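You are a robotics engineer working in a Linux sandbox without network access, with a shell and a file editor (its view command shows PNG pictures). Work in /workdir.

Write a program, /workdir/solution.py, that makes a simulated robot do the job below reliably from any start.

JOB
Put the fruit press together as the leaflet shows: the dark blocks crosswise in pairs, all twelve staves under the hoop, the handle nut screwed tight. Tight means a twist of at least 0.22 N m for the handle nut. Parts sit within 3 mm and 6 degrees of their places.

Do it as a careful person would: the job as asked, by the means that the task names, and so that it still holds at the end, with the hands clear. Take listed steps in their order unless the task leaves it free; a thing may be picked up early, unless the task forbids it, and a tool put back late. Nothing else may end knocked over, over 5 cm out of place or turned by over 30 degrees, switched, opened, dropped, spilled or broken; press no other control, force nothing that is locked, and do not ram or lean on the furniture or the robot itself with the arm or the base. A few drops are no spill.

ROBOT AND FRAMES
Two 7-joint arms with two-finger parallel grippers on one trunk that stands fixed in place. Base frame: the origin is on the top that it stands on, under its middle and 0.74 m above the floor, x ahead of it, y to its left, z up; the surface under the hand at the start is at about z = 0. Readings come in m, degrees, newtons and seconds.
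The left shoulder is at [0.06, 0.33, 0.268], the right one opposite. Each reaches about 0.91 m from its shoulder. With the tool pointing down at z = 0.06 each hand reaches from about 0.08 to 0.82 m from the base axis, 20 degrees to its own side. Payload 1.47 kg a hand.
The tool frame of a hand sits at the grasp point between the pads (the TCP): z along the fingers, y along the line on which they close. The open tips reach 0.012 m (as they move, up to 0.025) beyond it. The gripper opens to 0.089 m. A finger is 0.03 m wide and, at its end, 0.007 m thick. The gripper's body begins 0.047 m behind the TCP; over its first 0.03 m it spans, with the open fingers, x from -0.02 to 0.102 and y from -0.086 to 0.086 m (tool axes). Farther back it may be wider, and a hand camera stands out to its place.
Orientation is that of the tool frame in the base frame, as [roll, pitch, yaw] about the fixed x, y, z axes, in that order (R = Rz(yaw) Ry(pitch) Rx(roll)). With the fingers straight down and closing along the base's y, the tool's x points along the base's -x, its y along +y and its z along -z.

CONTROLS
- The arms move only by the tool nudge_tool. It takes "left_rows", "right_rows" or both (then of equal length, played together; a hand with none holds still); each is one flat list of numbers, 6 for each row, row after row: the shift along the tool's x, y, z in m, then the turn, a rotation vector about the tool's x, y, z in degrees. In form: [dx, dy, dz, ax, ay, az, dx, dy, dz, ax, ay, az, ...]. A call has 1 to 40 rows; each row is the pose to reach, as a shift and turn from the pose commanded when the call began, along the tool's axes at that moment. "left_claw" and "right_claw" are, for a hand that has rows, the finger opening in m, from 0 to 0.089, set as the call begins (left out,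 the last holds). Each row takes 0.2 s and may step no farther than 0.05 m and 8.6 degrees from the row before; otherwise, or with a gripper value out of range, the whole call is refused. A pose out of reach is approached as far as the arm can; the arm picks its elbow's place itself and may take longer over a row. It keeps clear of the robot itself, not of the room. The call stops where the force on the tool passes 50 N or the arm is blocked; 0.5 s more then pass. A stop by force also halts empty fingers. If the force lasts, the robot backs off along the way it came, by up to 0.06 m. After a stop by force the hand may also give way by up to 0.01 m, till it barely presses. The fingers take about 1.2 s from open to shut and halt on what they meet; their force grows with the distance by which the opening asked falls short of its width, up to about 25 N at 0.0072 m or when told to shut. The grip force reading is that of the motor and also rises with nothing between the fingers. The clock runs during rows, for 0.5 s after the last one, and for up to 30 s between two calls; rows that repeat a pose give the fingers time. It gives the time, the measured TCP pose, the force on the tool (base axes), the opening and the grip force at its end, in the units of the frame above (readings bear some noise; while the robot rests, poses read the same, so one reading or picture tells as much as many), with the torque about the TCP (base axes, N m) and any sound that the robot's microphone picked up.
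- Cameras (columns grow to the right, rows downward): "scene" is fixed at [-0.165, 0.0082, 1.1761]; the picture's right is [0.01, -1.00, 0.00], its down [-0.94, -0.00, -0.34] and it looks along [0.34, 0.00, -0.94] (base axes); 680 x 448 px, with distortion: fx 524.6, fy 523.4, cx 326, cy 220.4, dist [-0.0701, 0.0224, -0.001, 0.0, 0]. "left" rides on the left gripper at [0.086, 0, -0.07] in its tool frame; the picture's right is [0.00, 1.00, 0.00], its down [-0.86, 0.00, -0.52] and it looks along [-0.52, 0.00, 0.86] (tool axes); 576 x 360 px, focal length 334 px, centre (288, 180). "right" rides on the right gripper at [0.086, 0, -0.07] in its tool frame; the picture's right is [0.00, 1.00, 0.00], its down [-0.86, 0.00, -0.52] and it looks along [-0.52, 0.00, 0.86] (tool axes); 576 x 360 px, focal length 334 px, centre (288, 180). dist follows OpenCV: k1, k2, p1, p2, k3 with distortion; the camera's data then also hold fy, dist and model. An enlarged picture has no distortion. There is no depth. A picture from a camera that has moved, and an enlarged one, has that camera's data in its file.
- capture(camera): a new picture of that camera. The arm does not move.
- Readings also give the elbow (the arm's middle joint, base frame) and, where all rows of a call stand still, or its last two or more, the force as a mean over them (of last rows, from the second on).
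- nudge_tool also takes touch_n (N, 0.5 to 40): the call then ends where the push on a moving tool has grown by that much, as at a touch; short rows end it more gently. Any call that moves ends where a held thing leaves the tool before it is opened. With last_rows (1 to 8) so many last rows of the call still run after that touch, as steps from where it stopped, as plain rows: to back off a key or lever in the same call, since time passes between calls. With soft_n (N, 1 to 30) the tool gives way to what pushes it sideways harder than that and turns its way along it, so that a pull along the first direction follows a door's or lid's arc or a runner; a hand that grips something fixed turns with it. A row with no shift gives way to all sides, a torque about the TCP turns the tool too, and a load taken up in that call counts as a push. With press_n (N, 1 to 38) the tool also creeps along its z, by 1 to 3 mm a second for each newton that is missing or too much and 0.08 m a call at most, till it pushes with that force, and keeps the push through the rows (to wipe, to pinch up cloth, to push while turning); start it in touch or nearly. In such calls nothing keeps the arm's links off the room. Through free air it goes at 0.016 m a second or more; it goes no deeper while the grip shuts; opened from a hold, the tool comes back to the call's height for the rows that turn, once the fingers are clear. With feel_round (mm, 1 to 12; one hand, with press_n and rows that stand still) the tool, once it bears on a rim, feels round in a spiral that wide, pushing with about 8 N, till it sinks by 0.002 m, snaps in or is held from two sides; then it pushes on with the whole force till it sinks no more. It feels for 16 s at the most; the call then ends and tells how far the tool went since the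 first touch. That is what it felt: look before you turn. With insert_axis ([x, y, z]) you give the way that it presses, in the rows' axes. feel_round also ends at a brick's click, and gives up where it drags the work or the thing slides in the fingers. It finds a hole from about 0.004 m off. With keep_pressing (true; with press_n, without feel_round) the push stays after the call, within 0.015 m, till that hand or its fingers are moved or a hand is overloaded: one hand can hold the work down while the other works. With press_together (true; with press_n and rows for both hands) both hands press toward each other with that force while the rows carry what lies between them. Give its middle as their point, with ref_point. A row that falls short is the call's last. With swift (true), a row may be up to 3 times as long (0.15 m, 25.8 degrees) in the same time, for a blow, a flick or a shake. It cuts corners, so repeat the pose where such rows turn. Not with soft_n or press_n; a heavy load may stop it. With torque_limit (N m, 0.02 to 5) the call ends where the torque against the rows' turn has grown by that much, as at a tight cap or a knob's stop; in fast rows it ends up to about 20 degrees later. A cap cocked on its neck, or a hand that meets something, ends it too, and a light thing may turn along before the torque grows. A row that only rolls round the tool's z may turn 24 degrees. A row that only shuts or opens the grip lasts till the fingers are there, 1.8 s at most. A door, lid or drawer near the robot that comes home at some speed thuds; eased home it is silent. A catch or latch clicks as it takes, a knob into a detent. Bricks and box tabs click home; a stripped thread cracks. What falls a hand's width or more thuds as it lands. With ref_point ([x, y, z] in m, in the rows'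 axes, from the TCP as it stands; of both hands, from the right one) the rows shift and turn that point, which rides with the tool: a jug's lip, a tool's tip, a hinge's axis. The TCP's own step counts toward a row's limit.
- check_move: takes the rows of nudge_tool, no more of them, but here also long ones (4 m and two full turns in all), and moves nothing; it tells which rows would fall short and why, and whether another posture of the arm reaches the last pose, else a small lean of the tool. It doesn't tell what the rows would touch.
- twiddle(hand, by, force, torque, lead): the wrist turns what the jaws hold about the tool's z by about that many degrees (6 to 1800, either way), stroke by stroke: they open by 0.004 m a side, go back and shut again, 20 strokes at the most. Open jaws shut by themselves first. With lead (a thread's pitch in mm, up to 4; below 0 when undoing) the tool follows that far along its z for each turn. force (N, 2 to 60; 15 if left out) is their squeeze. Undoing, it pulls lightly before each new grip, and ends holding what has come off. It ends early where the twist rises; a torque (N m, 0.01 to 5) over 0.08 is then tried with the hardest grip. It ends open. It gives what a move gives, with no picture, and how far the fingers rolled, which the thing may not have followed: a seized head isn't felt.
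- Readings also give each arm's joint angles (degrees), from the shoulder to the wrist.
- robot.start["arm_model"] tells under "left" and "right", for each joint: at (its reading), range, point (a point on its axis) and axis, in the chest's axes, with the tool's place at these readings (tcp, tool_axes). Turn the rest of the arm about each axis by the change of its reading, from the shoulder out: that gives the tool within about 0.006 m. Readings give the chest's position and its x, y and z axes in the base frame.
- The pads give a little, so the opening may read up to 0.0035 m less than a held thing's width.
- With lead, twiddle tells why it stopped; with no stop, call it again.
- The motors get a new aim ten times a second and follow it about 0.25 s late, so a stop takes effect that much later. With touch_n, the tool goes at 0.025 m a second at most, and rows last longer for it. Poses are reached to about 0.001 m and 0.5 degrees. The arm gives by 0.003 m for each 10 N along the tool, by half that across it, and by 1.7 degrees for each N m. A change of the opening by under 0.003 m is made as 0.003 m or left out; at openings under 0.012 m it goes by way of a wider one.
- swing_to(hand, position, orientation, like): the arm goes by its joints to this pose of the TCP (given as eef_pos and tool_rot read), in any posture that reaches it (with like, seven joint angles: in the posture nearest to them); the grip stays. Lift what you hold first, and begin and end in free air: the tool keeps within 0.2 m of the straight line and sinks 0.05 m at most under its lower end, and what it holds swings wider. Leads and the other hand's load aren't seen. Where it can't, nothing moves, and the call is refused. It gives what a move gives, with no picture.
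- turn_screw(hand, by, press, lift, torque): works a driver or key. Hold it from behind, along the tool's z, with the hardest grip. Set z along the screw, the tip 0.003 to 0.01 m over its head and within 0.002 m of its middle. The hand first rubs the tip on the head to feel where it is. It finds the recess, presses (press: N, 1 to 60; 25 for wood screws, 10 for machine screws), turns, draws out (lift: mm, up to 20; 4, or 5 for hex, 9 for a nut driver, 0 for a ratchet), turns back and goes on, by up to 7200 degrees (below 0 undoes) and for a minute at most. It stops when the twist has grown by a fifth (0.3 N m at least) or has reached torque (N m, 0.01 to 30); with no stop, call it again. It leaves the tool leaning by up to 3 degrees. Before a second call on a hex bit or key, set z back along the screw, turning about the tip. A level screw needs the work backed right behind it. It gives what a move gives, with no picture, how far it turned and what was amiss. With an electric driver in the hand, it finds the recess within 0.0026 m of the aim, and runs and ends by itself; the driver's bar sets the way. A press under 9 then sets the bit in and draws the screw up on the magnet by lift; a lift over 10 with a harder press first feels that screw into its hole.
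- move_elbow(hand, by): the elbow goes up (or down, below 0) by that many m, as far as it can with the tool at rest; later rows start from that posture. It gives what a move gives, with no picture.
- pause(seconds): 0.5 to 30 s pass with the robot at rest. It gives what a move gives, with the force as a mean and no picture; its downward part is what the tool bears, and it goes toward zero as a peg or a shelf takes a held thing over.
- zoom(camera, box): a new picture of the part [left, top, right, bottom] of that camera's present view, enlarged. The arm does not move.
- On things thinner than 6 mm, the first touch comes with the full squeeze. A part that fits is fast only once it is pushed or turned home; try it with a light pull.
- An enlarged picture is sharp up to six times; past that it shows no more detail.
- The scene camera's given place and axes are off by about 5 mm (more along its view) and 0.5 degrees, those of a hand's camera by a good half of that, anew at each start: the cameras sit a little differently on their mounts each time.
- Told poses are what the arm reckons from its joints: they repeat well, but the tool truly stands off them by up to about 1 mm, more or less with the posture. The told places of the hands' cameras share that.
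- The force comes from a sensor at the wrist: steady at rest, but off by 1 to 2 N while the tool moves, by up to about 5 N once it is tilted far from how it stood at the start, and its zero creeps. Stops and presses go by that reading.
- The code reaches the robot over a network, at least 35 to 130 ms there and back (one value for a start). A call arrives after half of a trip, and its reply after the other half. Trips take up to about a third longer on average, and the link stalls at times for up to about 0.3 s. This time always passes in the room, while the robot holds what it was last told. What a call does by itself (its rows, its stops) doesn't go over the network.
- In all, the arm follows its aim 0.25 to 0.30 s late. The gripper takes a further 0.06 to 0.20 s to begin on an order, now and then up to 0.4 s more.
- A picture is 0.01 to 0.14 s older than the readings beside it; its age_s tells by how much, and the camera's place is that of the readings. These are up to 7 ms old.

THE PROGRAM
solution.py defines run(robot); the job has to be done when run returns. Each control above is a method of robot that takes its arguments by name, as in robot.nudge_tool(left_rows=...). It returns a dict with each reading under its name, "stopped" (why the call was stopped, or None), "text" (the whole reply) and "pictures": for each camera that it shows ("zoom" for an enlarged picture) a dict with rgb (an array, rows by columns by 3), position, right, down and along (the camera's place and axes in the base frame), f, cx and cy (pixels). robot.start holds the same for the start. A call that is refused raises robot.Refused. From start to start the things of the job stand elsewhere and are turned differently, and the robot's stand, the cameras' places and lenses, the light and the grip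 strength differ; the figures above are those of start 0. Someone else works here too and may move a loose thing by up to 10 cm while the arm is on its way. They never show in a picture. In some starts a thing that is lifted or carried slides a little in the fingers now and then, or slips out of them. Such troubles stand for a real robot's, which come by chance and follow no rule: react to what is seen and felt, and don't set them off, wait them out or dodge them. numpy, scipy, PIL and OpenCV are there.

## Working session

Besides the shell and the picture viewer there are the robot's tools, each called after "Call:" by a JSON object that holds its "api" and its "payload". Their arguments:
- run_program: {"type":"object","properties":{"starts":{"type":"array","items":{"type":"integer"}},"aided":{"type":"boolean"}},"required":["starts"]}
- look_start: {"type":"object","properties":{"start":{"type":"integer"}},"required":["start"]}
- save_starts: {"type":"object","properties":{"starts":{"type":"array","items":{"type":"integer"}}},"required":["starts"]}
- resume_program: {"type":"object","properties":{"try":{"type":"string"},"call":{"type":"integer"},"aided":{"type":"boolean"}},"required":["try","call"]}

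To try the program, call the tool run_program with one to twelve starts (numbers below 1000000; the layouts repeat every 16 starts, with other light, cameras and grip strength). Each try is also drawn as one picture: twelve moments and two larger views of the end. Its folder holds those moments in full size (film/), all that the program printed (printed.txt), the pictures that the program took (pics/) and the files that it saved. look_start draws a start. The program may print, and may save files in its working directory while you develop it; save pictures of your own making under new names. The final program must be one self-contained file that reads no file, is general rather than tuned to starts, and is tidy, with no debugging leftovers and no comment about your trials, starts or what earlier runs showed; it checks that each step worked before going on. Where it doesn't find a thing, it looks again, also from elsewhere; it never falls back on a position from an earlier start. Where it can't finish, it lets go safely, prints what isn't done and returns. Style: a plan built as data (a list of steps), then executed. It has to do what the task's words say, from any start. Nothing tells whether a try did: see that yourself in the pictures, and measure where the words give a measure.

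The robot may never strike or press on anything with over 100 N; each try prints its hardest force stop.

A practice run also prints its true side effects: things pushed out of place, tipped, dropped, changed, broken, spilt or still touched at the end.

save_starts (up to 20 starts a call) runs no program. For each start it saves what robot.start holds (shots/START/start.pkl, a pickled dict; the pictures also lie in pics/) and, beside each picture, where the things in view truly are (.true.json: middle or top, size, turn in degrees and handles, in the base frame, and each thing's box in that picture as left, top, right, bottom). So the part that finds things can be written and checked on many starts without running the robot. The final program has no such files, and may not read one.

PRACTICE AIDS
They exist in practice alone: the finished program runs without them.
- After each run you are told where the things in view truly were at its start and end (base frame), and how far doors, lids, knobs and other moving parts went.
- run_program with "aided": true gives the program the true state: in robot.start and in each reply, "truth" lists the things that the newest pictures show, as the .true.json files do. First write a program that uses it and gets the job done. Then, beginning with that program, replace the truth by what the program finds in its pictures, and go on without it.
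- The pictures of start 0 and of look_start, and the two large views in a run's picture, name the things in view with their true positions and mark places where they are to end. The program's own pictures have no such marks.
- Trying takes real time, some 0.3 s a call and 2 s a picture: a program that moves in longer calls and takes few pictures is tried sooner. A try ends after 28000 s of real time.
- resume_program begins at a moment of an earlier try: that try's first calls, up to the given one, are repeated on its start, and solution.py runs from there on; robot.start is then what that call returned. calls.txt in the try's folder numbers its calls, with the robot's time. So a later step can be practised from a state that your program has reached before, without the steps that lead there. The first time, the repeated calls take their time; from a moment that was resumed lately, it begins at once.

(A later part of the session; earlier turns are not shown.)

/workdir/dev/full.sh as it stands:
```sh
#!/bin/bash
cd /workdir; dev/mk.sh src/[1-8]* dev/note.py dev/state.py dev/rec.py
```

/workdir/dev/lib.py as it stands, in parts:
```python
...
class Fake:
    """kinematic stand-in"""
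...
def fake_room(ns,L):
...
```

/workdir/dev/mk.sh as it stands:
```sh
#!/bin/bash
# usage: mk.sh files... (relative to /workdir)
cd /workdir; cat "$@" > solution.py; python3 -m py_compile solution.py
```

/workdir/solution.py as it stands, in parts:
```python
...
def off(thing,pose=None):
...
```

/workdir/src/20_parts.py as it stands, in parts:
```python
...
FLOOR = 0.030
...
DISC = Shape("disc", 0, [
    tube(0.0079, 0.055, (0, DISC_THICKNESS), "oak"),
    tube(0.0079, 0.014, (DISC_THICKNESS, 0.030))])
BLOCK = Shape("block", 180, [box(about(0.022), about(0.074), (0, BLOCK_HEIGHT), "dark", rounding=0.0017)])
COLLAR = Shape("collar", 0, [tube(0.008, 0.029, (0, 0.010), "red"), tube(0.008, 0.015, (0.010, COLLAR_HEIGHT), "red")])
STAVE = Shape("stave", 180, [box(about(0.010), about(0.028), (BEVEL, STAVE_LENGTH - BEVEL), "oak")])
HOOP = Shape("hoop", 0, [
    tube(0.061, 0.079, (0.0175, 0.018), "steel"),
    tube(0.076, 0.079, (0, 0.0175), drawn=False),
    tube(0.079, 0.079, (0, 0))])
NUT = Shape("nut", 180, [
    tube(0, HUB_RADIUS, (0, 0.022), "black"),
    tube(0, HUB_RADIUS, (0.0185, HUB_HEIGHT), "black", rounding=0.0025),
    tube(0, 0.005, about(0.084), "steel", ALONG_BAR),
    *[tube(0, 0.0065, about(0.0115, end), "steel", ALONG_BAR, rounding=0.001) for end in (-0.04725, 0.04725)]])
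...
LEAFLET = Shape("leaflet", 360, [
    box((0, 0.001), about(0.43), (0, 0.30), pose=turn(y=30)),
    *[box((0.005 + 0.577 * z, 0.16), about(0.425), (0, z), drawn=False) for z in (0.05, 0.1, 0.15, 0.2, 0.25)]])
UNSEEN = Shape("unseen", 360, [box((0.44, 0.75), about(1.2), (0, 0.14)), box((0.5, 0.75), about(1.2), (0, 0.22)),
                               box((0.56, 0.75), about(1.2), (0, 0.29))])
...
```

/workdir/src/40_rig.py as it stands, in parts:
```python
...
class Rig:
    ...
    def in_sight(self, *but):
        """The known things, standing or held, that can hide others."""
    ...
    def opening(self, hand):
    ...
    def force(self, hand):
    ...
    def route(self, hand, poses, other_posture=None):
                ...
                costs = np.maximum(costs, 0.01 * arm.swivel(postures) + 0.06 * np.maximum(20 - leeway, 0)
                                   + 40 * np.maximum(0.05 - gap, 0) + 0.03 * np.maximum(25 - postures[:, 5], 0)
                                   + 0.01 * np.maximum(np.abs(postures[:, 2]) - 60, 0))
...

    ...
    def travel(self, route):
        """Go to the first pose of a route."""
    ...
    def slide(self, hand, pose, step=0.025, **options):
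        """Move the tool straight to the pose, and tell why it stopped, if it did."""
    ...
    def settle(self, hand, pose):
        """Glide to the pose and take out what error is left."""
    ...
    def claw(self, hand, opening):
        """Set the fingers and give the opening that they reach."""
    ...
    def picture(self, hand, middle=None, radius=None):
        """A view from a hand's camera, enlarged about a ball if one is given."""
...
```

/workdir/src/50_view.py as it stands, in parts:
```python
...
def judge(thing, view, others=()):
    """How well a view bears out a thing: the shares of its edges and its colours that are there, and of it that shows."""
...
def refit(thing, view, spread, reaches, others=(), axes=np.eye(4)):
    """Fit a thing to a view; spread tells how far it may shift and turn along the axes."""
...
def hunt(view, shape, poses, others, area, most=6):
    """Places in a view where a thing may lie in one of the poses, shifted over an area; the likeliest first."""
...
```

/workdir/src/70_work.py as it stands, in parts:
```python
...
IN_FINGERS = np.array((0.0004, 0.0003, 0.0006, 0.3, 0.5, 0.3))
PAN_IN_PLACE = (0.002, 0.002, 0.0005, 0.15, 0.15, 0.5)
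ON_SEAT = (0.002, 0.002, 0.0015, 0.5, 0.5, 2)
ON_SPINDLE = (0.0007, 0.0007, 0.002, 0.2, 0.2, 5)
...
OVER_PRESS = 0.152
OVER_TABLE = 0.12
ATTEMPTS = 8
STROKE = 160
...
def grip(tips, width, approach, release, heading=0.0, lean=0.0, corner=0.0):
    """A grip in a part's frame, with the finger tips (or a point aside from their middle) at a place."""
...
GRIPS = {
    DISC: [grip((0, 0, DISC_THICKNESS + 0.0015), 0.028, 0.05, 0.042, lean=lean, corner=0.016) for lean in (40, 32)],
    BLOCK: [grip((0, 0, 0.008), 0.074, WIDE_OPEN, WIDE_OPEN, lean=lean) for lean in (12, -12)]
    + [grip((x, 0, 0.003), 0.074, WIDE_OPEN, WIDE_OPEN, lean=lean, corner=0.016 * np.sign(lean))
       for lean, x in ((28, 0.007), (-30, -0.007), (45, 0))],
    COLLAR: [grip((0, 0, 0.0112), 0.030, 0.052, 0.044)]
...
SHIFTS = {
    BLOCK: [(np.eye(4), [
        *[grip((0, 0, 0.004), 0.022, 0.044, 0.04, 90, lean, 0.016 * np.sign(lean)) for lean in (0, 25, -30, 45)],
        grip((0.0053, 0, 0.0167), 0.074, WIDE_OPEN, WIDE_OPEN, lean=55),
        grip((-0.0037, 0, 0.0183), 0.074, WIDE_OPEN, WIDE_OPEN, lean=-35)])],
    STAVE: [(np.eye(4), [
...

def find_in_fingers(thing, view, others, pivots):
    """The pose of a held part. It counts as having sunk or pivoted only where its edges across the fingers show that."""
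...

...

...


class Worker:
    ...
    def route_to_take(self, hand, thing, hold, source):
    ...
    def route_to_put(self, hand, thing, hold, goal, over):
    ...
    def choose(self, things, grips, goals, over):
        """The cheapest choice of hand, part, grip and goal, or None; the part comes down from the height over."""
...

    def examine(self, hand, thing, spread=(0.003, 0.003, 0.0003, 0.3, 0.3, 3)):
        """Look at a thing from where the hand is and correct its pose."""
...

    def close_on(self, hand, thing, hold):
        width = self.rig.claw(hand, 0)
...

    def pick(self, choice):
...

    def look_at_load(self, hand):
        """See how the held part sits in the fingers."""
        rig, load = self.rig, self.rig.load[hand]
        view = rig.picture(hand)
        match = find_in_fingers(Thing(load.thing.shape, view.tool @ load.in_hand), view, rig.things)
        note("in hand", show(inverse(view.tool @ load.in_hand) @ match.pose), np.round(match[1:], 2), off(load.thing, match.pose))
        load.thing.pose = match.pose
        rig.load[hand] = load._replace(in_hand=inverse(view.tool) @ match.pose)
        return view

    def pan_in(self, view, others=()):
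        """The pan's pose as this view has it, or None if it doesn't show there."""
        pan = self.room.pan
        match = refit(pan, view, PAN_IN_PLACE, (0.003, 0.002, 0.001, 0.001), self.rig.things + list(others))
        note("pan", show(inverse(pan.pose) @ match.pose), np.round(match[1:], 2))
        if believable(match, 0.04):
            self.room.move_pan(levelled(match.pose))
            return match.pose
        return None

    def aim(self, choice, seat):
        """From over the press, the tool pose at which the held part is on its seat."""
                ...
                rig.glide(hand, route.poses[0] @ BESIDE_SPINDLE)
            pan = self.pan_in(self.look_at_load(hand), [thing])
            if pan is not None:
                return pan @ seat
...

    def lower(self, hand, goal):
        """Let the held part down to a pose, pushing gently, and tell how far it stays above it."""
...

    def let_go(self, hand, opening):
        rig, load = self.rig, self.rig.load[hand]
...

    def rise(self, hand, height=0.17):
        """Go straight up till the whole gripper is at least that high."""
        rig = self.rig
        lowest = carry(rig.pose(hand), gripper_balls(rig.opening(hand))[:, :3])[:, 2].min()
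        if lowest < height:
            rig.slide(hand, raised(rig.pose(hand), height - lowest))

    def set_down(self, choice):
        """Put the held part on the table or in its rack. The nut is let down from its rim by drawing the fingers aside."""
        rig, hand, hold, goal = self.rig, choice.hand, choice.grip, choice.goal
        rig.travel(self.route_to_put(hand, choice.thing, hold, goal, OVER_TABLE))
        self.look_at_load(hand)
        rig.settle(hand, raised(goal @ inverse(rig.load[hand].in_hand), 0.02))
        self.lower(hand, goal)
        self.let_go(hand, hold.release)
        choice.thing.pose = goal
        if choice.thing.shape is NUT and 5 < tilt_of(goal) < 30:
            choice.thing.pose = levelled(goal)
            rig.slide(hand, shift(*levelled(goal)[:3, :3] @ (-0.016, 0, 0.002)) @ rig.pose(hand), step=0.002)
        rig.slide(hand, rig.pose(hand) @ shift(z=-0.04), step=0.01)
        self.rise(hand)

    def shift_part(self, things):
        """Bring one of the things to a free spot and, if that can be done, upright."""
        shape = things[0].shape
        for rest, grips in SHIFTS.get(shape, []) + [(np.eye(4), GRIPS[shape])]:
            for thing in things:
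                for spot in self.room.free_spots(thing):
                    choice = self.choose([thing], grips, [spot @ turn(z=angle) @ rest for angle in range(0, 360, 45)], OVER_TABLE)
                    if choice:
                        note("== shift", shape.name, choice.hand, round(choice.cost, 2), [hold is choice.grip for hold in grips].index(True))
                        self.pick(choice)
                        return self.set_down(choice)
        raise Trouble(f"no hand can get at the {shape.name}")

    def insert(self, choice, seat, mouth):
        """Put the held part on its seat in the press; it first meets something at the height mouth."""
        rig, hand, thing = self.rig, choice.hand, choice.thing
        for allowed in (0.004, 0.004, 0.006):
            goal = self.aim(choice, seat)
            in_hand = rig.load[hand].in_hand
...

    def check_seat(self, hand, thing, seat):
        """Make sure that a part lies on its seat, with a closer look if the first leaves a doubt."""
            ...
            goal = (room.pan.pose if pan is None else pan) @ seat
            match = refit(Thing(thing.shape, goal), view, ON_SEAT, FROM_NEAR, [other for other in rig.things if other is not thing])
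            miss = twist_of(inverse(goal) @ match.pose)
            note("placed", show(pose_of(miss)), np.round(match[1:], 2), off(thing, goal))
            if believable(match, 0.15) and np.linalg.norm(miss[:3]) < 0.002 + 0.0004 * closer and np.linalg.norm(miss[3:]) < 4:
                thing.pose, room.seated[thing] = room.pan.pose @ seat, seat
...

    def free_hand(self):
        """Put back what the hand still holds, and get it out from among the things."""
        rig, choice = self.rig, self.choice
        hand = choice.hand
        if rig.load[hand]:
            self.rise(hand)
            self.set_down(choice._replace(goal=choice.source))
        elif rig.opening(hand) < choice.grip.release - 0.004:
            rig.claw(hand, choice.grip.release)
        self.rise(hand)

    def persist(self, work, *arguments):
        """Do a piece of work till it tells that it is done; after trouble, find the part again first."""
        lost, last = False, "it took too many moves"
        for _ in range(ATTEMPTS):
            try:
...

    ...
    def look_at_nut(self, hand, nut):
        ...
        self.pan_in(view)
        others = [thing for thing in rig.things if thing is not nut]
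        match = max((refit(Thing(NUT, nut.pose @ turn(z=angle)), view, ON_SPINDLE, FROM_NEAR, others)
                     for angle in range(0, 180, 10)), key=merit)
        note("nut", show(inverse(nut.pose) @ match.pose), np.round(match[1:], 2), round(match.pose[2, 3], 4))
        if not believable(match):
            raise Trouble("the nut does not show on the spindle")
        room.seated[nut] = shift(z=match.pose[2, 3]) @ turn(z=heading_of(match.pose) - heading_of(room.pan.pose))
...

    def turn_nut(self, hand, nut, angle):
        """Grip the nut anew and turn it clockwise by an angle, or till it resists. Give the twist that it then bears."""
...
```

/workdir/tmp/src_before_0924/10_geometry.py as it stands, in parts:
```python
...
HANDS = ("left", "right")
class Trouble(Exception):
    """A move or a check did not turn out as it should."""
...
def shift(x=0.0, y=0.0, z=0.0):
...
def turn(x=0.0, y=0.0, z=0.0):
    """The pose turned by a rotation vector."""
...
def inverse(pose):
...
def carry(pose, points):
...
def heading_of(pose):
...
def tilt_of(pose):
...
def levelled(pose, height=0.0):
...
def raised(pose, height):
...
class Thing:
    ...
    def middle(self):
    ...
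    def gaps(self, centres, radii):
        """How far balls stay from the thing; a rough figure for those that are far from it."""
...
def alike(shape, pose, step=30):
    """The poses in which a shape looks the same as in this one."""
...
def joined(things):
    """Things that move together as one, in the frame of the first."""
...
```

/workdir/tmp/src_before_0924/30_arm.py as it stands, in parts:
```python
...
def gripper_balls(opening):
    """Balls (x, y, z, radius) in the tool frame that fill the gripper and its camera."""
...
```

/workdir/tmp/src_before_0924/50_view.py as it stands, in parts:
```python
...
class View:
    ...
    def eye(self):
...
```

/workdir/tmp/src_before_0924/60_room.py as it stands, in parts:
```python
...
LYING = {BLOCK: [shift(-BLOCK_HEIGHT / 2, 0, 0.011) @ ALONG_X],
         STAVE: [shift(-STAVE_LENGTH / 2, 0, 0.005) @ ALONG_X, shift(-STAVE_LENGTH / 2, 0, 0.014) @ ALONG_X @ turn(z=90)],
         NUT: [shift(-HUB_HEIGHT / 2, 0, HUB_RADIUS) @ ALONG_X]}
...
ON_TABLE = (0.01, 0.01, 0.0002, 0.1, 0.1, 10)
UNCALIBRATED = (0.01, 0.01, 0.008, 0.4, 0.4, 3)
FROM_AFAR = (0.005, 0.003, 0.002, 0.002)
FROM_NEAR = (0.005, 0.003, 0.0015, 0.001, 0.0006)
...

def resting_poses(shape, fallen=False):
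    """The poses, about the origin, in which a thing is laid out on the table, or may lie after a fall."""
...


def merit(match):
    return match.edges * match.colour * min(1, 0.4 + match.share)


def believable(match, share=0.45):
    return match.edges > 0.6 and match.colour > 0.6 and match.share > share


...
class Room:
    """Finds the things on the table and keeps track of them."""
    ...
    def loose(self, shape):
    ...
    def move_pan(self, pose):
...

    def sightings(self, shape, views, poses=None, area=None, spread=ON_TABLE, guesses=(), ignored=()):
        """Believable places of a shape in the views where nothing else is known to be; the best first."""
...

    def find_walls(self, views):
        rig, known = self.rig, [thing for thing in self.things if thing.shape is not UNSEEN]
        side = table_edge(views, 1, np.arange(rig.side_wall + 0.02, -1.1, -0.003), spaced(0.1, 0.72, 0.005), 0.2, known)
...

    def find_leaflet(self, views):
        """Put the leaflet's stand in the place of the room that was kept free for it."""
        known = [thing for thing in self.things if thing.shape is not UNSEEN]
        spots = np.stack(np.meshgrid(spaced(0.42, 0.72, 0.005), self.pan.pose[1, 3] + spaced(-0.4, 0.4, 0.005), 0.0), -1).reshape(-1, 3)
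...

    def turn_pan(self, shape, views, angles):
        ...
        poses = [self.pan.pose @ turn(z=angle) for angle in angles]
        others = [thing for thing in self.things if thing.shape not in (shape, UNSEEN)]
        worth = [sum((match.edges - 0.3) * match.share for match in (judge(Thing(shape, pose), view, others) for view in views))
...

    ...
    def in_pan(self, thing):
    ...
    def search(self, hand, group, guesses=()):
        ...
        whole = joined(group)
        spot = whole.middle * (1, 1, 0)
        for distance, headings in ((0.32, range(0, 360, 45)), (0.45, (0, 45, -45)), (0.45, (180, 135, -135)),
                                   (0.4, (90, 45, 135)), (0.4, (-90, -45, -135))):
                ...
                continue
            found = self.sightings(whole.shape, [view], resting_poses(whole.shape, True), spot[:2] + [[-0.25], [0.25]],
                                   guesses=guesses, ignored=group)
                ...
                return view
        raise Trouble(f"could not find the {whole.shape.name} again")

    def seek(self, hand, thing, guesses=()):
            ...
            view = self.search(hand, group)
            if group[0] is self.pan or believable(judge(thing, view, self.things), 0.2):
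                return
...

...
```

```bash
cd /workdir; python3 - <<'E'
def sub(f,a,b,n=1):
    s=open(f).read();assert s.count(a)>=1,(f,a);assert n!=1 or s.count(a)==1,(f,a,s.count(a));open(f,'w').write(s.replace(a,b))
def swap(f,a,b,new):
    s=open(f).read();i=s.index(a);j=s.index(b,i+1);open(f,'w').write(s[:i]+new+s[j:])
f='src/70_work.py'
sub(f,'PA * np','0.03 * np');sub(f,'PS * np','0.05 * np')
sub(f,'for lean in (40, 32)]','for lean in (40, 47)]')
sub(f,'ATTEMPTS = 8','ATTEMPTS = 12')
sub(f,'PAN_IN_PLACE =','PIVOTS = range(-12, 13, 4)\nPAN_IN_PLACE =')
sub(f,'''        *[grip((0, 0, 0.004), 0.022, 0.044, 0.04, 90, lean, 0.016 * np.sign(lean)) for lean in (0, 25, -30, 45)],
''','''        *[grip((0, y, 0.004), 0.022, 0.044, 0.04, 90, lean, 0.016 * np.sign(lean))
          for y in (0, -0.02, 0.02) for lean in (0, 25, -30, 45, -15)],
''')
swap(f,'    def examine(','    def close_on','''    def examine(self, hand, thing):
        """Look at a thing from where the hand is and correct its pose."""
        group = self.room.group_of(thing)
        whole = joined(group)
        view = self.rig.picture(hand, whole.middle, whole.shape.radius + 0.015)
        up, rolls = np.abs(whole.pose[2, :3]), thing.shape is NUT
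        spread = np.r_[0.003 - 0.0027 * up, 0.3 + 2.7 * up + (0, 0, 5 * rolls)]
        match = refit(whole, view, spread, FROM_NEAR, self.rig.in_sight(*group), whole.pose)
        note("examine", thing.shape.name, show(inverse(whole.pose) @ match.pose), np.round(match[1:], 2))
        if not believable(match, share=0.2, colour=0.4):
            raise Trouble(f"the {thing.shape.name} is not where it was")
        self.room.move_group(group, match.pose)

''')
swap(f,'    def look_at_load(','    def aim','''    def look_at_load(self, hand):
        """See how the held part sits in the fingers. Against the press, a pivot of a plain piece of wood can't be told."""
        rig, load = self.rig, self.rig.load[hand]
        view, thing = rig.picture(hand), load.thing
        pivots = () if thing.shape in (STAVE, BLOCK) and self.room.in_pan(thing) else PIVOTS
        thing.pose = find_in_fingers(thing, view, rig.things, pivots)
        note("in hand", show(inverse(view.tool @ load.in_hand) @ thing.pose), np.round(judge(thing, view, rig.things)[1:], 2), off(thing))
        rig.load[hand] = load._replace(in_hand=inverse(view.tool) @ thing.pose)
        return view

    def pan_in(self, view):
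        """The pan's pose as this view has it, or None if it doesn't show there."""
        pan = self.room.pan
        match = refit(pan, view, PAN_IN_PLACE, (0.003, 0.002, 0.001, 0.001), self.rig.in_sight())
        note("pan", show(inverse(pan.pose) @ match.pose), np.round(match[1:], 2))
        if believable(match, share=0.04, colour=0.6 if match.edges < 0.75 else 0):
            self.room.move_pan(levelled(match.pose))
            return match.pose
        return None

''')
sub(f,'''            pan = self.pan_in(self.look_at_load(hand), [thing])
''','''            view = self.look_at_load(hand)
            if judge(thing, view, rig.things).edges < 0.4:
                raise Trouble(f"the {thing.shape.name} has turned in the fingers")
            pan = self.pan_in(view)
''')
swap(f,'    def lower(','    def let_go','''    def lower(self, hand, goal, clear):
        """Let the held part down to a pose by touch, and tell whether it got there. Above the height clear it should meet nothing."""
        def tool_at(height):
            return raised(goal, height - goal[2, 3]) @ inverse(rig.load[hand].in_hand)

        def short():
            return rig.load[hand].thing.pose[2, 3] - goal[2, 3]

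        rig = self.rig
        if rig.slide(hand, tool_at(clear), step=0.005, touch_n=4):
            self.look_at_load(hand)
            if rig.slide(hand, tool_at(clear), step=0.003, touch_n=4):
                return False
        rig.settle(hand, tool_at(clear))
        for step, push in ((0.004, 5), (0.002, 7), (0.002, 9)):
            rig.slide(hand, tool_at(goal[2, 3] - 0.005), step=step, touch_n=push)
            note("lower", show(inverse(goal) @ rig.load[hand].thing.pose), rig.force(hand))
            if short() > 0.003:
                self.look_at_load(hand)
            if short() < 0.003:
                break
        return short() < 0.004

''')
swap(f,'    def rise(','    def check_seat','''    def rise(self, hand, height=0.17):
        """Go straight up till the whole gripper, with what it holds, is at least that high."""
        rig, load = self.rig, self.rig.load[hand]
        points = [carry(rig.pose(hand), gripper_balls(rig.opening(hand))[:, :3])]
        points += [carry(load.thing.pose, load.thing.shape.skin)] if load else []
        lowest = np.vstack(points)[:, 2].min()
        if lowest < height:
            rig.slide(hand, raised(rig.pose(hand), height - lowest))

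    def set_down(self, choice):
        """Put the held part on the table. The nut is let down from its rim by drawing the fingers aside."""
        rig, hand, hold, goal = self.rig, choice.hand, choice.grip, choice.goal
        rig.travel(self.route_to_put(hand, choice.thing, hold, goal, OVER_TABLE))
        self.look_at_load(hand)
        self.lower(hand, goal, goal[2, 3] + 0.012)
        self.let_go(hand, hold.release)
        choice.thing.pose = goal
        if choice.thing.shape is NUT and 5 < tilt_of(goal) < 30:
            choice.thing.pose = levelled(goal)
            rig.slide(hand, shift(*levelled(goal)[:3, :3] @ (-0.016, 0, 0.002)) @ rig.pose(hand), step=0.002)
        rig.slide(hand, rig.pose(hand) @ shift(z=-0.04), step=0.01)
        self.rise(hand)

    def leads_on(self, thing, pose):
        """Whether a part that is left in a pose can be taken from there, for the press or to be set upright."""
        grips = GRIPS[thing.shape] if tilt_of(pose) < 30 else SHIFTS[thing.shape][0][1]
        pose = levelled(pose) if tilt_of(pose) < 30 else pose
        return any(self.route_to_take(hand, thing, hold, source)
                   for hold in grips for source in alike(thing.shape, pose) for hand in HANDS)

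    def shift_part(self, things):
        """Bring one of the things to a free spot and, if that can be done, upright."""
        shape = things[0].shape
        for (rest, grips), thing in product(SHIFTS.get(shape, []) + [(np.eye(4), GRIPS[shape])], things):
            if any(self.route_to_take(hand, thing, hold, pose) for hold in grips for pose in alike(shape, thing.pose) for hand in HANDS):
                for spot in self.room.free_spots(thing):
                    goals = [goal for goal in turned_about(spot, rest) if self.leads_on(thing, goal)]
                    choice = self.choose([thing], grips, goals, OVER_TABLE)
                    if choice:
                        note("== shift", shape.name, choice.hand, round(choice.cost, 2), [hold is choice.grip for hold in grips].index(True))
                        self.pick(choice)
                        return self.set_down(choice)
        raise Trouble(f"no hand can get at the {shape.name}")

    def insert(self, choice, seat, mouth):
        """Put the held part on its seat in the press; it first meets something at the height mouth."""
        rig, hand, thing = self.rig, choice.hand, choice.thing
        goal = self.aim(choice, seat)
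        rig.settle(hand, raised(goal, OVER_PRESS - 0.003 - goal[2, 3]) @ inverse(rig.load[hand].in_hand))
        if not self.lower(hand, goal, mouth + 0.005):
            raise Trouble(f"the {thing.shape.name} does not go down to its seat")
        self.let_go(hand, choice.grip.release)
        thing.pose = self.room.pan.pose @ seat
        self.rise(hand)

''')
swap(f,'    def free_hand(','    def persist','''    def free_hand(self):
        """Put what the hand still holds on the table, and get the hand out from among the things."""
        rig, choice = self.rig, self.choice
        hand, thing = choice.hand, choice.thing
        if rig.load[hand]:
            self.rise(hand)
            goals = [choice.goal] if choice.goal[2, 3] < FLOOR / 2 + 0.005 else []
            goals += [goal for spot in self.room.free_spots(thing) for goal in turned_about(spot)]
            handy = (goal for goal in goals if self.route_to_put(hand, thing, choice.grip, goal, OVER_TABLE) and self.leads_on(thing, goal))
            self.set_down(choice._replace(goal=next(handy, choice.source)))
        elif rig.opening(hand) < choice.grip.release - 0.004:
            rig.claw(hand, choice.grip.release)
        self.rise(hand)

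''')
sub(f,'''def find_in_fingers(''','''def turned_about(spot, rest=np.eye(4)):
    return [spot @ turn(z=angle) @ rest for angle in range(0, 360, 45)]


def find_in_fingers(''')
sub(f,'believable(match, 0.15)','believable(match, share=0.15)',2)
sub(f,'FROM_NEAR, [other for other in rig.things if other is not thing])','FROM_NEAR, rig.in_sight(thing))')
sub(f,'''        others = [thing for thing in rig.things if thing is not nut]
        match = max((refit(Thing(NUT, nut.pose @ turn(z=angle)), view, ON_SPINDLE, FROM_NEAR, others)
''','''        match = max((refit(Thing(NUT, nut.pose @ turn(z=angle)), view, ON_SPINDLE, FROM_NEAR, rig.in_sight(nut))
''')
sub(f,'''        if not believable(match):
            raise Trouble("the nut does''','''        if not believable(match, colour=0.4):
            raise Trouble("the nut does''')
f='src/60_room.py'
sub(f,'FROM_AFAR = (0.005, 0.003, 0.002, 0.002)','FROM_AFAR = (0.005, 0.003, 0.002, 0.0012)')
swap(f,'def resting_poses(','def merit','''def resting_poses(shape, fallen):
    """For each side that a thing rests on as laid out, or also after a fall, its poses about the origin."""
    upright = [[turn(z=angle) for angle in range(0, shape.period or 1, 6 if shape.radius > 0.08 else 12)]]
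    lying = [[turn(z=angle) @ pose for angle in range(0, 180 if shape.reversible else 360, 9)] for pose in LYING.get(shape, ())]
    return upright + lying if fallen else lying if shape is NUT else upright


''')
sub(f,'''def believable(match, share=0.45):
    return match.edges > 0.6 and match.colour > 0.6 and match.share > share''','''def believable(match, share=0.45, colour=0.6):
    return match.edges > 0.6 and match.colour >= colour and match.share > share''')
swap(f,'    def sightings(','        bases = ','''    def sightings(self, shape, views, area=None, fallen=False, spread=ON_TABLE, guesses=(), ignored=()):
        """Believable places of a shape in the views where nothing else is known to be; the best first."""
        others, area = self.rig.in_sight(*ignored), self.area() if area is None else area
        matches = []
        for view in views:
            starts = [pose for poses in resting_poses(shape, fallen) for pose in hunt(view, shape, poses, others, area)]
            matches += [refit(Thing(shape, pose), view, spread, FROM_AFAR, others) for pose in [*guesses, *starts]]
''')
sub(f,'''        rig, known = self.rig, [thing for thing in self.things if thing.shape is not UNSEEN]''','''        rig, known = self.rig, self.rig.in_sight()''')
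sub(f,'''        known = [thing for thing in self.things if thing.shape is not UNSEEN]''','''        known = self.rig.in_sight()''')
sub(f,'''        others = [thing for thing in self.things if thing.shape not in (shape, UNSEEN)]''','''        others = [thing for thing in self.rig.in_sight() if thing.shape is not shape]''')
swap(f,'''            found = self.sightings(whole.shape''','        raise Trouble(f"could not find the {whole','''            for glimpse in self.sightings(shape, [view], spot[:2] + [[-0.25], [0.25]], True, guesses=guesses, ignored=group):
                closer = self.rig.picture(hand, glimpse.middle, shape.radius + 0.02)
                found = self.sightings(shape, [closer], glimpse.middle[:2] + [[-0.02], [0.02]], True, guesses=[glimpse.pose], ignored=group)
                note("seek", shape.name, show(glimpse.pose), [(show(one.pose), np.round(judge(one, closer, self.rig.in_sight(*group))[1:], 2), off(group[0], one.pose)) for one in found])
                if found:
                    self.move_group(group, found[0].pose)
                    return closer
''')
sub(f,'''        spot = whole.middle * (1, 1, 0)
''','''        shape, spot = whole.shape, whole.middle * (1, 1, 0)
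''')
sub(f,'could not find the {whole.shape.name} again','could not find the {shape.name} again')
sub(f,'believable(judge(thing, view, self.things), 0.2)','believable(judge(thing, view, self.things), share=0.2)')
E
grep -n "def pick" -A20 src/70_work.py | head -5; cat > dev/t_plan.py <<'E'
"""the whole plan on a kinematic stand-in, with the parts' places disturbed"""
import sys;sys.path.insert(0,'/workdir/dev')
from lib import *
LOG=[]
def note(*a):
    if a[0] in('TROUBLE','== shift'): LOG.append(' '.join(map(str,a)))
    if a[0]=='==': LOG.append(f'{a[1][0]}{a[2][0]}{a[3]:.1f}/{a[4]}')
show=off=lambda *a:''
source(globals())
class W(Worker):
    def examine(s,h,t): pass
    def close_on(s,h,t,hold): return s.rig.claw(h,hold.width)
    def look_at_load(s,h): pass
    def aim(s,c,seat):
        r=s.route_to_put(c.hand,c.thing,c.grip,s.room.pan.pose@seat,OVER_PRESS);s.rig.travel(r);return s.room.pan.pose@seat
    def lower(s,h,goal,clear): s.rig.slide(h,goal@inverse(s.rig.load[h].in_hand));return True
    def check_seat(s,h,t,seat): s.room.seated[t]=seat
    def try_to_tighten(s,height):
        for k in range(4):
            n=s.choice.thing;s.turn_nut(s.choice.hand,n,STROKE);s.room.seated[n]=s.room.seated[n]@turn(z=-47);s.room.move_pan(s.room.pan.pose)
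        return True
Room.seek=lambda *a:None
Fake.nudge_tool=(lambda f:lambda s,**k:dict(f(s,**k),stopped=None))(Fake.nudge_tool)
Fake.swing_to=(lambda f:lambda s,**k:dict(f(s,**k),stopped=None))(Fake.swing_to)
def trial(L,seed,move):
    rng=np.random.default_rng(seed);rig,room=fake_room(globals(),L);w=W.__new__(W);w.rig,w.room,w.choice,w.setbacks=rig,room,None,Counter()
    for t in rig.things:
        if t.shape is LEAFLET and seed: t.pose=t.pose@shift(*rng.uniform(-.005,.005,2))
        if t.shape in(DISC,BLOCK,COLLAR,HOOP,NUT) and move:
            for _ in range(50):
                d=rng.uniform(-move,move,2);p=shift(*t.middle[:2])@shift(*d)@turn(z=rng.uniform(-40,40))@shift(*-t.middle[:2])@t.pose;sk=carry(p,t.shape.skin)
                if np.linalg.norm(d)<move and all(o.gaps(sk,0).min()>.012 for o in rig.things if o is not t) and min(np.linalg.norm(sk[:,:2]-a.shoulder[:2],axis=1).min() for a in rig.arms.values())>.09 and sk[:,1].min()>rig.side_wall+.02 and sk[:,0].min()>0: t.pose=p;break
    LOG.clear();t0=time.time();res='ok'
    for st in build_plan()[1:]:
        try: getattr(w,st.action.__name__)(*st.arguments)
        except Trouble as e:
            res=f'FAIL {st.text}: {e} '+str([(t.middle[:2].round(3),round(heading_of(t.pose))) for t in room.loose(st.arguments[0])] if st.action.__name__=='fit' else '');pickle.dump([(t.shape.name,t.pose,room.seated.get(t)) for t in rig.things],open(f'tmp/fail_{L}_{seed}.pkl','wb'));break
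    out=[];[out.append(x) for x in LOG if not out or out[-1]!=x]
    print(L,seed,res,round(time.time()-t0),'|',' '.join(f'[{x}]' if ' ' in x else x for x in out if not (x[0]=='s' and ' ' not in x and float(x[2:5])<1.5)),flush=True)
if __name__=='__main__':
    for L in eval(sys.argv[1]): trial(L,int(sys.argv[2]),float(sys.argv[3]))
E
export OMP_NUM_THREADS=1 OPENBLAS_NUM_THREADS=1; (timeout 560 python3 dev/t_plan.py "[9,1,3,5,7,11,13,15]" 0 0 > tmp/o0 2>&1 & timeout 560 python3 dev/t_plan.py "range(0,16,2)" 0 0 > tmp/o1 2>&1; wait); cat tmp/o0 tmp/o1
```

```text
144:    def pick(self, choice):
145-        rig, hand, thing, hold = self.rig, choice.hand, choice.thing, choice.grip
146-        self.choice, thing.pose = choice, choice.source
147-        self.room.call_on(hand)
148-        if abs(rig.opening(hand) - hold.approach) > 0.004:
9 0 ok 48 | dl1.1/0 bl0.4/0 bl0.8/1 bl1.0/0 bl0.9/3 cl0.6/1 hl0.3/0 [== shift nut left 2.26 2] nr0.8/0
1 0 ok 47 | dl0.8/0 bl0.3/0 bl0.5/1 bl0.6/1 bl1.5/3 cl0.9/2 hr0.9/0 [== shift nut right 0.58 0] [== shift nut right 0.38 0] nr0.4/0
3 0 ok 50 | dl1.0/0 bl0.3/0 bl0.8/1 br1.0/0 br0.5/1 cl0.8/0 hl0.9/0 [== shift nut right 1.67 2] nr0.4/0
5 0 ok 45 | dl0.8/0 bl0.6/0 bl0.9/1 bl0.8/3 bl1.1/0 cl0.2/0 hr0.5/1 [== shift nut right 0.41 0] [== shift nut right 1.12 0] nr0.3/0
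7 0 ok 45 | dl0.9/0 bl0.8/0 br1.2/0 bl1.3/3 bl1.8/3 cl0.7/1 hr0.4/0 [== shift nut right 2.08 2] nr0.3/0
11 0 ok 71 | dl0.8/0 bl0.5/0 bl1.0/1 bl1.4/0 bl1.3/3 cr1.1/1 hl1.0/0 [== shift nut right 1.05 2] nr0.4/0
13 0 ok 65 | dr0.9/0 br0.4/0 bl0.9/0 bl0.6/1 bl1.1/0 cr1.8/2 hl0.4/0 [== shift nut left 1.52 2] nr0.7/0
15 0 ok 68 | dl0.9/0 bl0.6/1 bl0.8/2 bl1.0/3 br1.2/1 cr0.8/1 hl0.4/0 [== shift nut right 0.91 0] nr0.3/0
0 0 ok 80 | dl0.8/0 bl0.5/0 bl0.9/1 bl1.1/1 bl1.8/3 cr1.1/1 hl1.0/0 [== shift nut right 0.91 0] nr0.4/0
2 0 ok 47 | dl1.0/0 bl0.3/0 bl0.8/1 bl1.6/3 bl2.0/4 cl0.6/0 hr0.9/0 [== shift nut left 2.08 2] nl0.9/0
4 0 ok 45 | dl1.1/0 bl0.7/1 bl1.5/1 bl1.6/3 bl1.9/3 cl0.6/1 hl0.5/0 [== shift nut left 1.09 2] nr1.5/0
6 0 ok 53 | dl0.8/0 bl0.6/1 bl0.6/0 bl0.8/1 cr1.1/1 hr1.5/0 [== shift nut right 1.55 2] nr0.4/0
8 0 ok 48 | dl0.9/0 bl0.5/0 bl0.6/1 bl0.9/3 bl2.0/3 cl0.5/1 hl0.3/0 [== shift nut right 2.56 6] [== shift nut right 0.88 2] nl1.1/0
10 0 ok 61 | dl0.8/0 bl0.8/1 br1.0/1 br0.8/1 br1.1/2 cr0.3/0 hr1.2/1 [== shift nut right 0.6 0] [== shift nut right 0.41 0] nr0.5/0
12 0 ok 66 | dr0.9/0 bl0.9/1 bl0.6/0 bl0.7/1 bl3.2/2 cr2.0/2 hl0.3/0 [== shift nut left 0.86 0] [== shift nut right 2.63 2] nr1.1/0
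14 0 ok 51 | dr1.0/1 br0.6/2 bl1.0/0 bl0.5/1 bl0.5/0 cl0.7/1 hr0.9/0 [== shift nut right 0.63 0] nr0.4/0
```

```bash
cd /workdir; export OMP_NUM_THREADS=1 OPENBLAS_NUM_THREADS=1; python3 dev/t_why.py runs/021_start41 139 block | awk '$8>=0 && /float/' ; (timeout 570 python3 dev/t_plan.py "range(1,16,2)" 1 0.1 > tmp/o0 2>&1 & timeout 570 python3 dev/t_plan.py "range(0,16,2)" 1 0.1 > tmp/o1 2>&1; wait); cat tmp/o0 tmp/o1
```

```text
10 head -124 gap 0.005 leaflet all 0.005 [('left', 38, np.float64(0.37)), ('right', 0, None)]
14 head -124 gap 0.009 leaflet all 0.006 [('left', 38, np.float64(0.94)), ('right', 0, None)]
15 head 56 gap 0.005 leaflet all 0.005 [('left', 33, np.float64(0.39)), ('right', 0, None)]
1 1 ok 66 | dl0.7/0 bl0.4/0 bl0.6/0 bl0.9/0 bl1.5/1 cr1.1/1 hl0.4/0 [== shift nut right 0.77 0] [== shift nut right 0.88 1] nr0.4/0
3 1 ok 58 | dl1.1/0 bl0.3/0 bl0.9/1 br1.1/1 br0.7/0 cl1.0/1 hl0.9/0 [== shift nut right 0.78 0] [== shift nut right 1.5 0] nr0.5/0
5 1 ok 60 | dl0.9/0 bl0.5/0 bl0.7/1 bl0.6/0 br1.4/0 cr0.4/1 hl0.4/0 [== shift nut right 0.76 0] [== shift nut right 0.96 0] nr0.3/0
7 1 ok 49 | dl0.9/0 bl0.7/1 bl1.3/1 bl0.8/3 bl2.4/3 cl1.0/1 hr0.4/0 [== shift nut right 2.06 2] nr0.4/0
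9 1 ok 46 | dl1.1/0 bl0.4/0 bl0.9/0 bl0.7/1 bl1.4/2 cl0.5/1 hl0.3/0 [== shift nut right 0.98 0] [== shift nut left 1.17 2] nr0.7/0
11 1 ok 47 | dl0.8/0 bl0.4/0 bl0.6/1 bl0.8/0 [== shift block left 3.18 5] bl0.7/1 cl1.3/2 hl1.0/0 [== shift nut right 1.27 2] nr0.4/0
13 1 ok 47 | dr1.0/0 br0.8/2 bl1.0/1 bl0.8/1 bl1.9/0 cl1.0/2 hl0.4/0 [== shift nut right 2.16 2] nr0.4/0
15 1 ok 43 | dl0.9/0 bl0.3/0 bl0.9/1 bl1.0/1 br1.2/1 cl1.1/2 hr0.4/0 [== shift nut right 0.46 0] nr0.4/0
0 1 ok 68 | dl1.1/0 bl0.7/0 bl0.6/1 bl0.9/3 br1.3/0 cr0.8/1 hl1.1/0 [== shift nut right 0.94 0] nr0.3/0
2 1 ok 45 | dr0.9/0 bl1.0/0 bl0.6/1 bl1.7/3 bl2.0/3 cl0.5/0 hr0.9/0 [== shift nut right 0.93 0] nr0.4/0
4 1 ok 59 | dl1.0/0 bl0.7/1 bl1.4/0 bl1.2/0 bl1.7/3 cl1.4/1 [TROUBLE no free way for the left arm] cl0.4/0 hl0.5/0 [== shift nut right 2.71 0] [== shift nut right 1.15 0] nr1.0/0
6 1 ok 57 | dl0.7/0 bl0.5/0 bl0.6/1 bl0.9/1 cr1.0/1 hr1.1/0 [== shift nut right 0.7 1] [== shift nut right 0.59 2] nr0.4/0
8 1 ok 47 | dr1.0/0 br0.8/1 bl0.9/1 bl0.7/1 bl1.2/2 cl0.5/1 hl0.4/0 [== shift nut left 2.33 9] [== shift nut right 2.76 0] nl0.7/0
10 1 ok 61 | dl0.8/0 bl0.9/1 br1.3/1 br0.8/0 br0.9/1 cr0.2/0 hr0.6/1 [== shift nut right 0.47 0] [== shift nut right 0.46 0] nr0.4/0
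12 1 ok 47 | dr0.9/0 br0.7/1 bl0.9/0 bl0.5/0 bl0.6/0 cl1.3/2 hl0.5/0 [== shift nut right 1.48 6] [== shift nut right 0.46 0] nr1.1/0
14 1 ok 40 | dl0.8/0 bl0.3/0 bl0.5/1 bl0.4/0 bl0.7/0 cl0.5/1 hl1.0/0 [== shift nut right 1.65 0] nr0.3/0
```

```bash
cd /workdir; dev/full.sh
```

```text
(no output)
```

Call:
{"api": "run_program", "payload": {"starts": [41,44], "aided": true}}

```text
start 41: the program ran to its end; ended at 1148 s after 665 calls; force stops 0; side effects: none; picture: runs/022_start41/film.png
truly, at the start (base frame, m): press pan middle [0.368, 0.13, 0.068], turned -90.0 degrees; oak stave middle [0.457, 0.375, 0.056], turned 0.0 degrees; oak stave middle [0.457, 0.325, 0.056], turned 0.0 degrees; oak stave middle [0.457, 0.275, 0.056], turned 0.0 degrees; oak stave middle [0.513, 0.375, 0.056], turned 0.0 degrees; oak stave middle [0.513, 0.325, 0.056], turned 0.0 degrees; oak stave middle [0.513, 0.275, 0.056], turned 0.0 degrees; oak stave middle [0.475, -0.021, 0.056], turned -10.0 degrees; oak stave middle [0.466, -0.07, 0.056], turned -10.0 degrees; oak stave middle [0.457, -0.119, 0.056], turned -10.0 degrees; oak stave middle [0.53, -0.031, 0.056], turned -10.0 degrees; oak stave middle [0.521, -0.08, 0.056], turned -10.0 degrees; oak stave middle [0.512, -0.129, 0.056], turned -10.0 degrees; dark press block middle [0.587, 0.416, 0.013], turned -124.0 degrees; dark press block middle [0.385, 0.452, 0.013], turned 103.0 degrees; dark press block middle [0.445, 0.541, 0.013], turned 12.0 degrees
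truly, at the end (base frame, m): press pan middle [0.368, 0.13, 0.068], turned -90.0 degrees; oak stave middle [0.418, 0.096, 0.08], turned -30.0 degrees; oak stave middle [0.36, 0.063, 0.08], turned -90.0 degrees; oak stave middle [0.293, 0.13, 0.08], turned 0.0 degrees; oak stave middle [0.427, 0.13, 0.08], turned 0.0 degrees; oak stave middle [0.393, 0.072, 0.08], turned -60.0 degrees; oak stave middle [0.361, 0.196, 0.08], turned 90.0 degrees; oak stave middle [0.302, 0.163, 0.08], turned -30.0 degrees; oak stave middle [0.326, 0.188, 0.08], turned -60.0 degrees; oak stave middle [0.302, 0.096, 0.08], turned 29.0 degrees; oak stave middle [0.326, 0.072, 0.08], turned -120.0 degrees; oak stave middle [0.419, 0.163, 0.08], turned 30.0 degrees; oak stave middle [0.393, 0.188, 0.08], turned 60.0 degrees; dark press block middle [0.36, 0.159, 0.085], turned -180.0 degrees; dark press block middle [0.389, 0.129, 0.059], turned 90.0 degrees; dark press block middle [0.331, 0.13, 0.059], turned -90.0 degrees
[129] == shift block left 0.43 0
[492] == shift nut right 0.93 0
[510] == shift nut right 1.04 0
[531] TROUBLE the nut is not where it was
The handle nut is down and bore a twist of 0.43 N m.
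The press is put together.
calls 665 real 1711 cpu 135

start 44: the program ran to its end; ended at 1104 s after 680 calls; force stops 0; side effects: none; picture: runs/022_start44/film.png
truly, at the start (base frame, m): press pan middle [0.318, 0.08, 0.068], turned -90.0 degrees; oak stave middle [0.374, 0.338, 0.056], turned -5.0 degrees; oak stave middle [0.37, 0.289, 0.056], turned -5.0 degrees; oak stave middle [0.366, 0.239, 0.056], turned -5.0 degrees; oak stave middle [0.43, 0.334, 0.056], turned -5.0 degrees; oak stave middle [0.426, 0.284, 0.056], turned -5.0 degrees; oak stave middle [0.421, 0.234, 0.056], turned -5.0 degrees; oak stave middle [0.411, -0.087, 0.056], turned -4.0 degrees; oak stave middle [0.408, -0.137, 0.056], turned -4.0 degrees; oak stave middle [0.404, -0.187, 0.056], turned -4.0 degrees; oak stave middle [0.467, -0.091, 0.056], turned -4.0 degrees; oak stave middle [0.464, -0.141, 0.056], turned -4.0 degrees; oak stave middle [0.46, -0.191, 0.056], turned -4.0 degrees; dark press block middle [0.119, 0.212, 0.013], turned -128.0 degrees; dark press block middle [0.491, 0.429, 0.013], turned -124.0 degrees; dark press block middle [0.392, 0.446, 0.013], turned 79.0 degrees
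truly, at the end (base frame, m): press pan middle [0.343, 0.073, 0.068], turned -72.0 degrees; oak stave middle [0.321, 0.006, 0.08], turned -103.0 degrees; oak stave middle [0.348, 0.132, 0.08], turned 78.0 degrees; oak stave middle [0.271, 0.085, 0.08], turned -12.0 degrees; oak stave middle [0.292, 0.024, 0.08], turned -132.0 degrees; oak stave middle [0.38, 0.12, 0.08], turned 48.0 degrees; oak stave middle [0.286, 0.115, 0.08], turned -42.0 degrees; oak stave middle [0.355, 0.009, 0.08], turned -72.0 degrees; oak stave middle [0.4, 0.056, 0.08], turned -12.0 degrees; oak stave middle [0.385, 0.026, 0.08], turned 138.0 degrees; oak stave middle [0.274, 0.051, 0.08], turned 18.0 degrees; oak stave middle [0.402, 0.092, 0.08], turned 18.0 degrees; oak stave middle [0.314, 0.134, 0.08], turned 108.0 degrees; dark press block middle [0.325, 0.098, 0.085], turned 19.0 degrees; dark press block middle [0.306, 0.062, 0.059], turned 108.0 degrees; dark press block middle [0.346, 0.038, 0.085], turned 23.0 degrees
[472] == shift nut left 2.74 6
[490] == shift nut left 1.88 2
[513] TROUBLE the nut is not where it was
[549] TROUBLE could not find the pan again
[566] TROUBLE could not find the nut again
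[582] TROUBLE could not find the nut again
[598] TROUBLE could not find the nut again
[614] TROUBLE could not find the nut again
[630] TROUBLE could not find the nut again
[646] TROUBLE could not find the nut again
[662] TROUBLE could not find the nut again
[678] TROUBLE could not find the nut again
Could not set the handle nut on the spindle: could not find the nut again.
Not done: set the handle nut on the spindle; screw the handle nut tight; take the hands clear.
calls 680 real 1400 cpu 179
```

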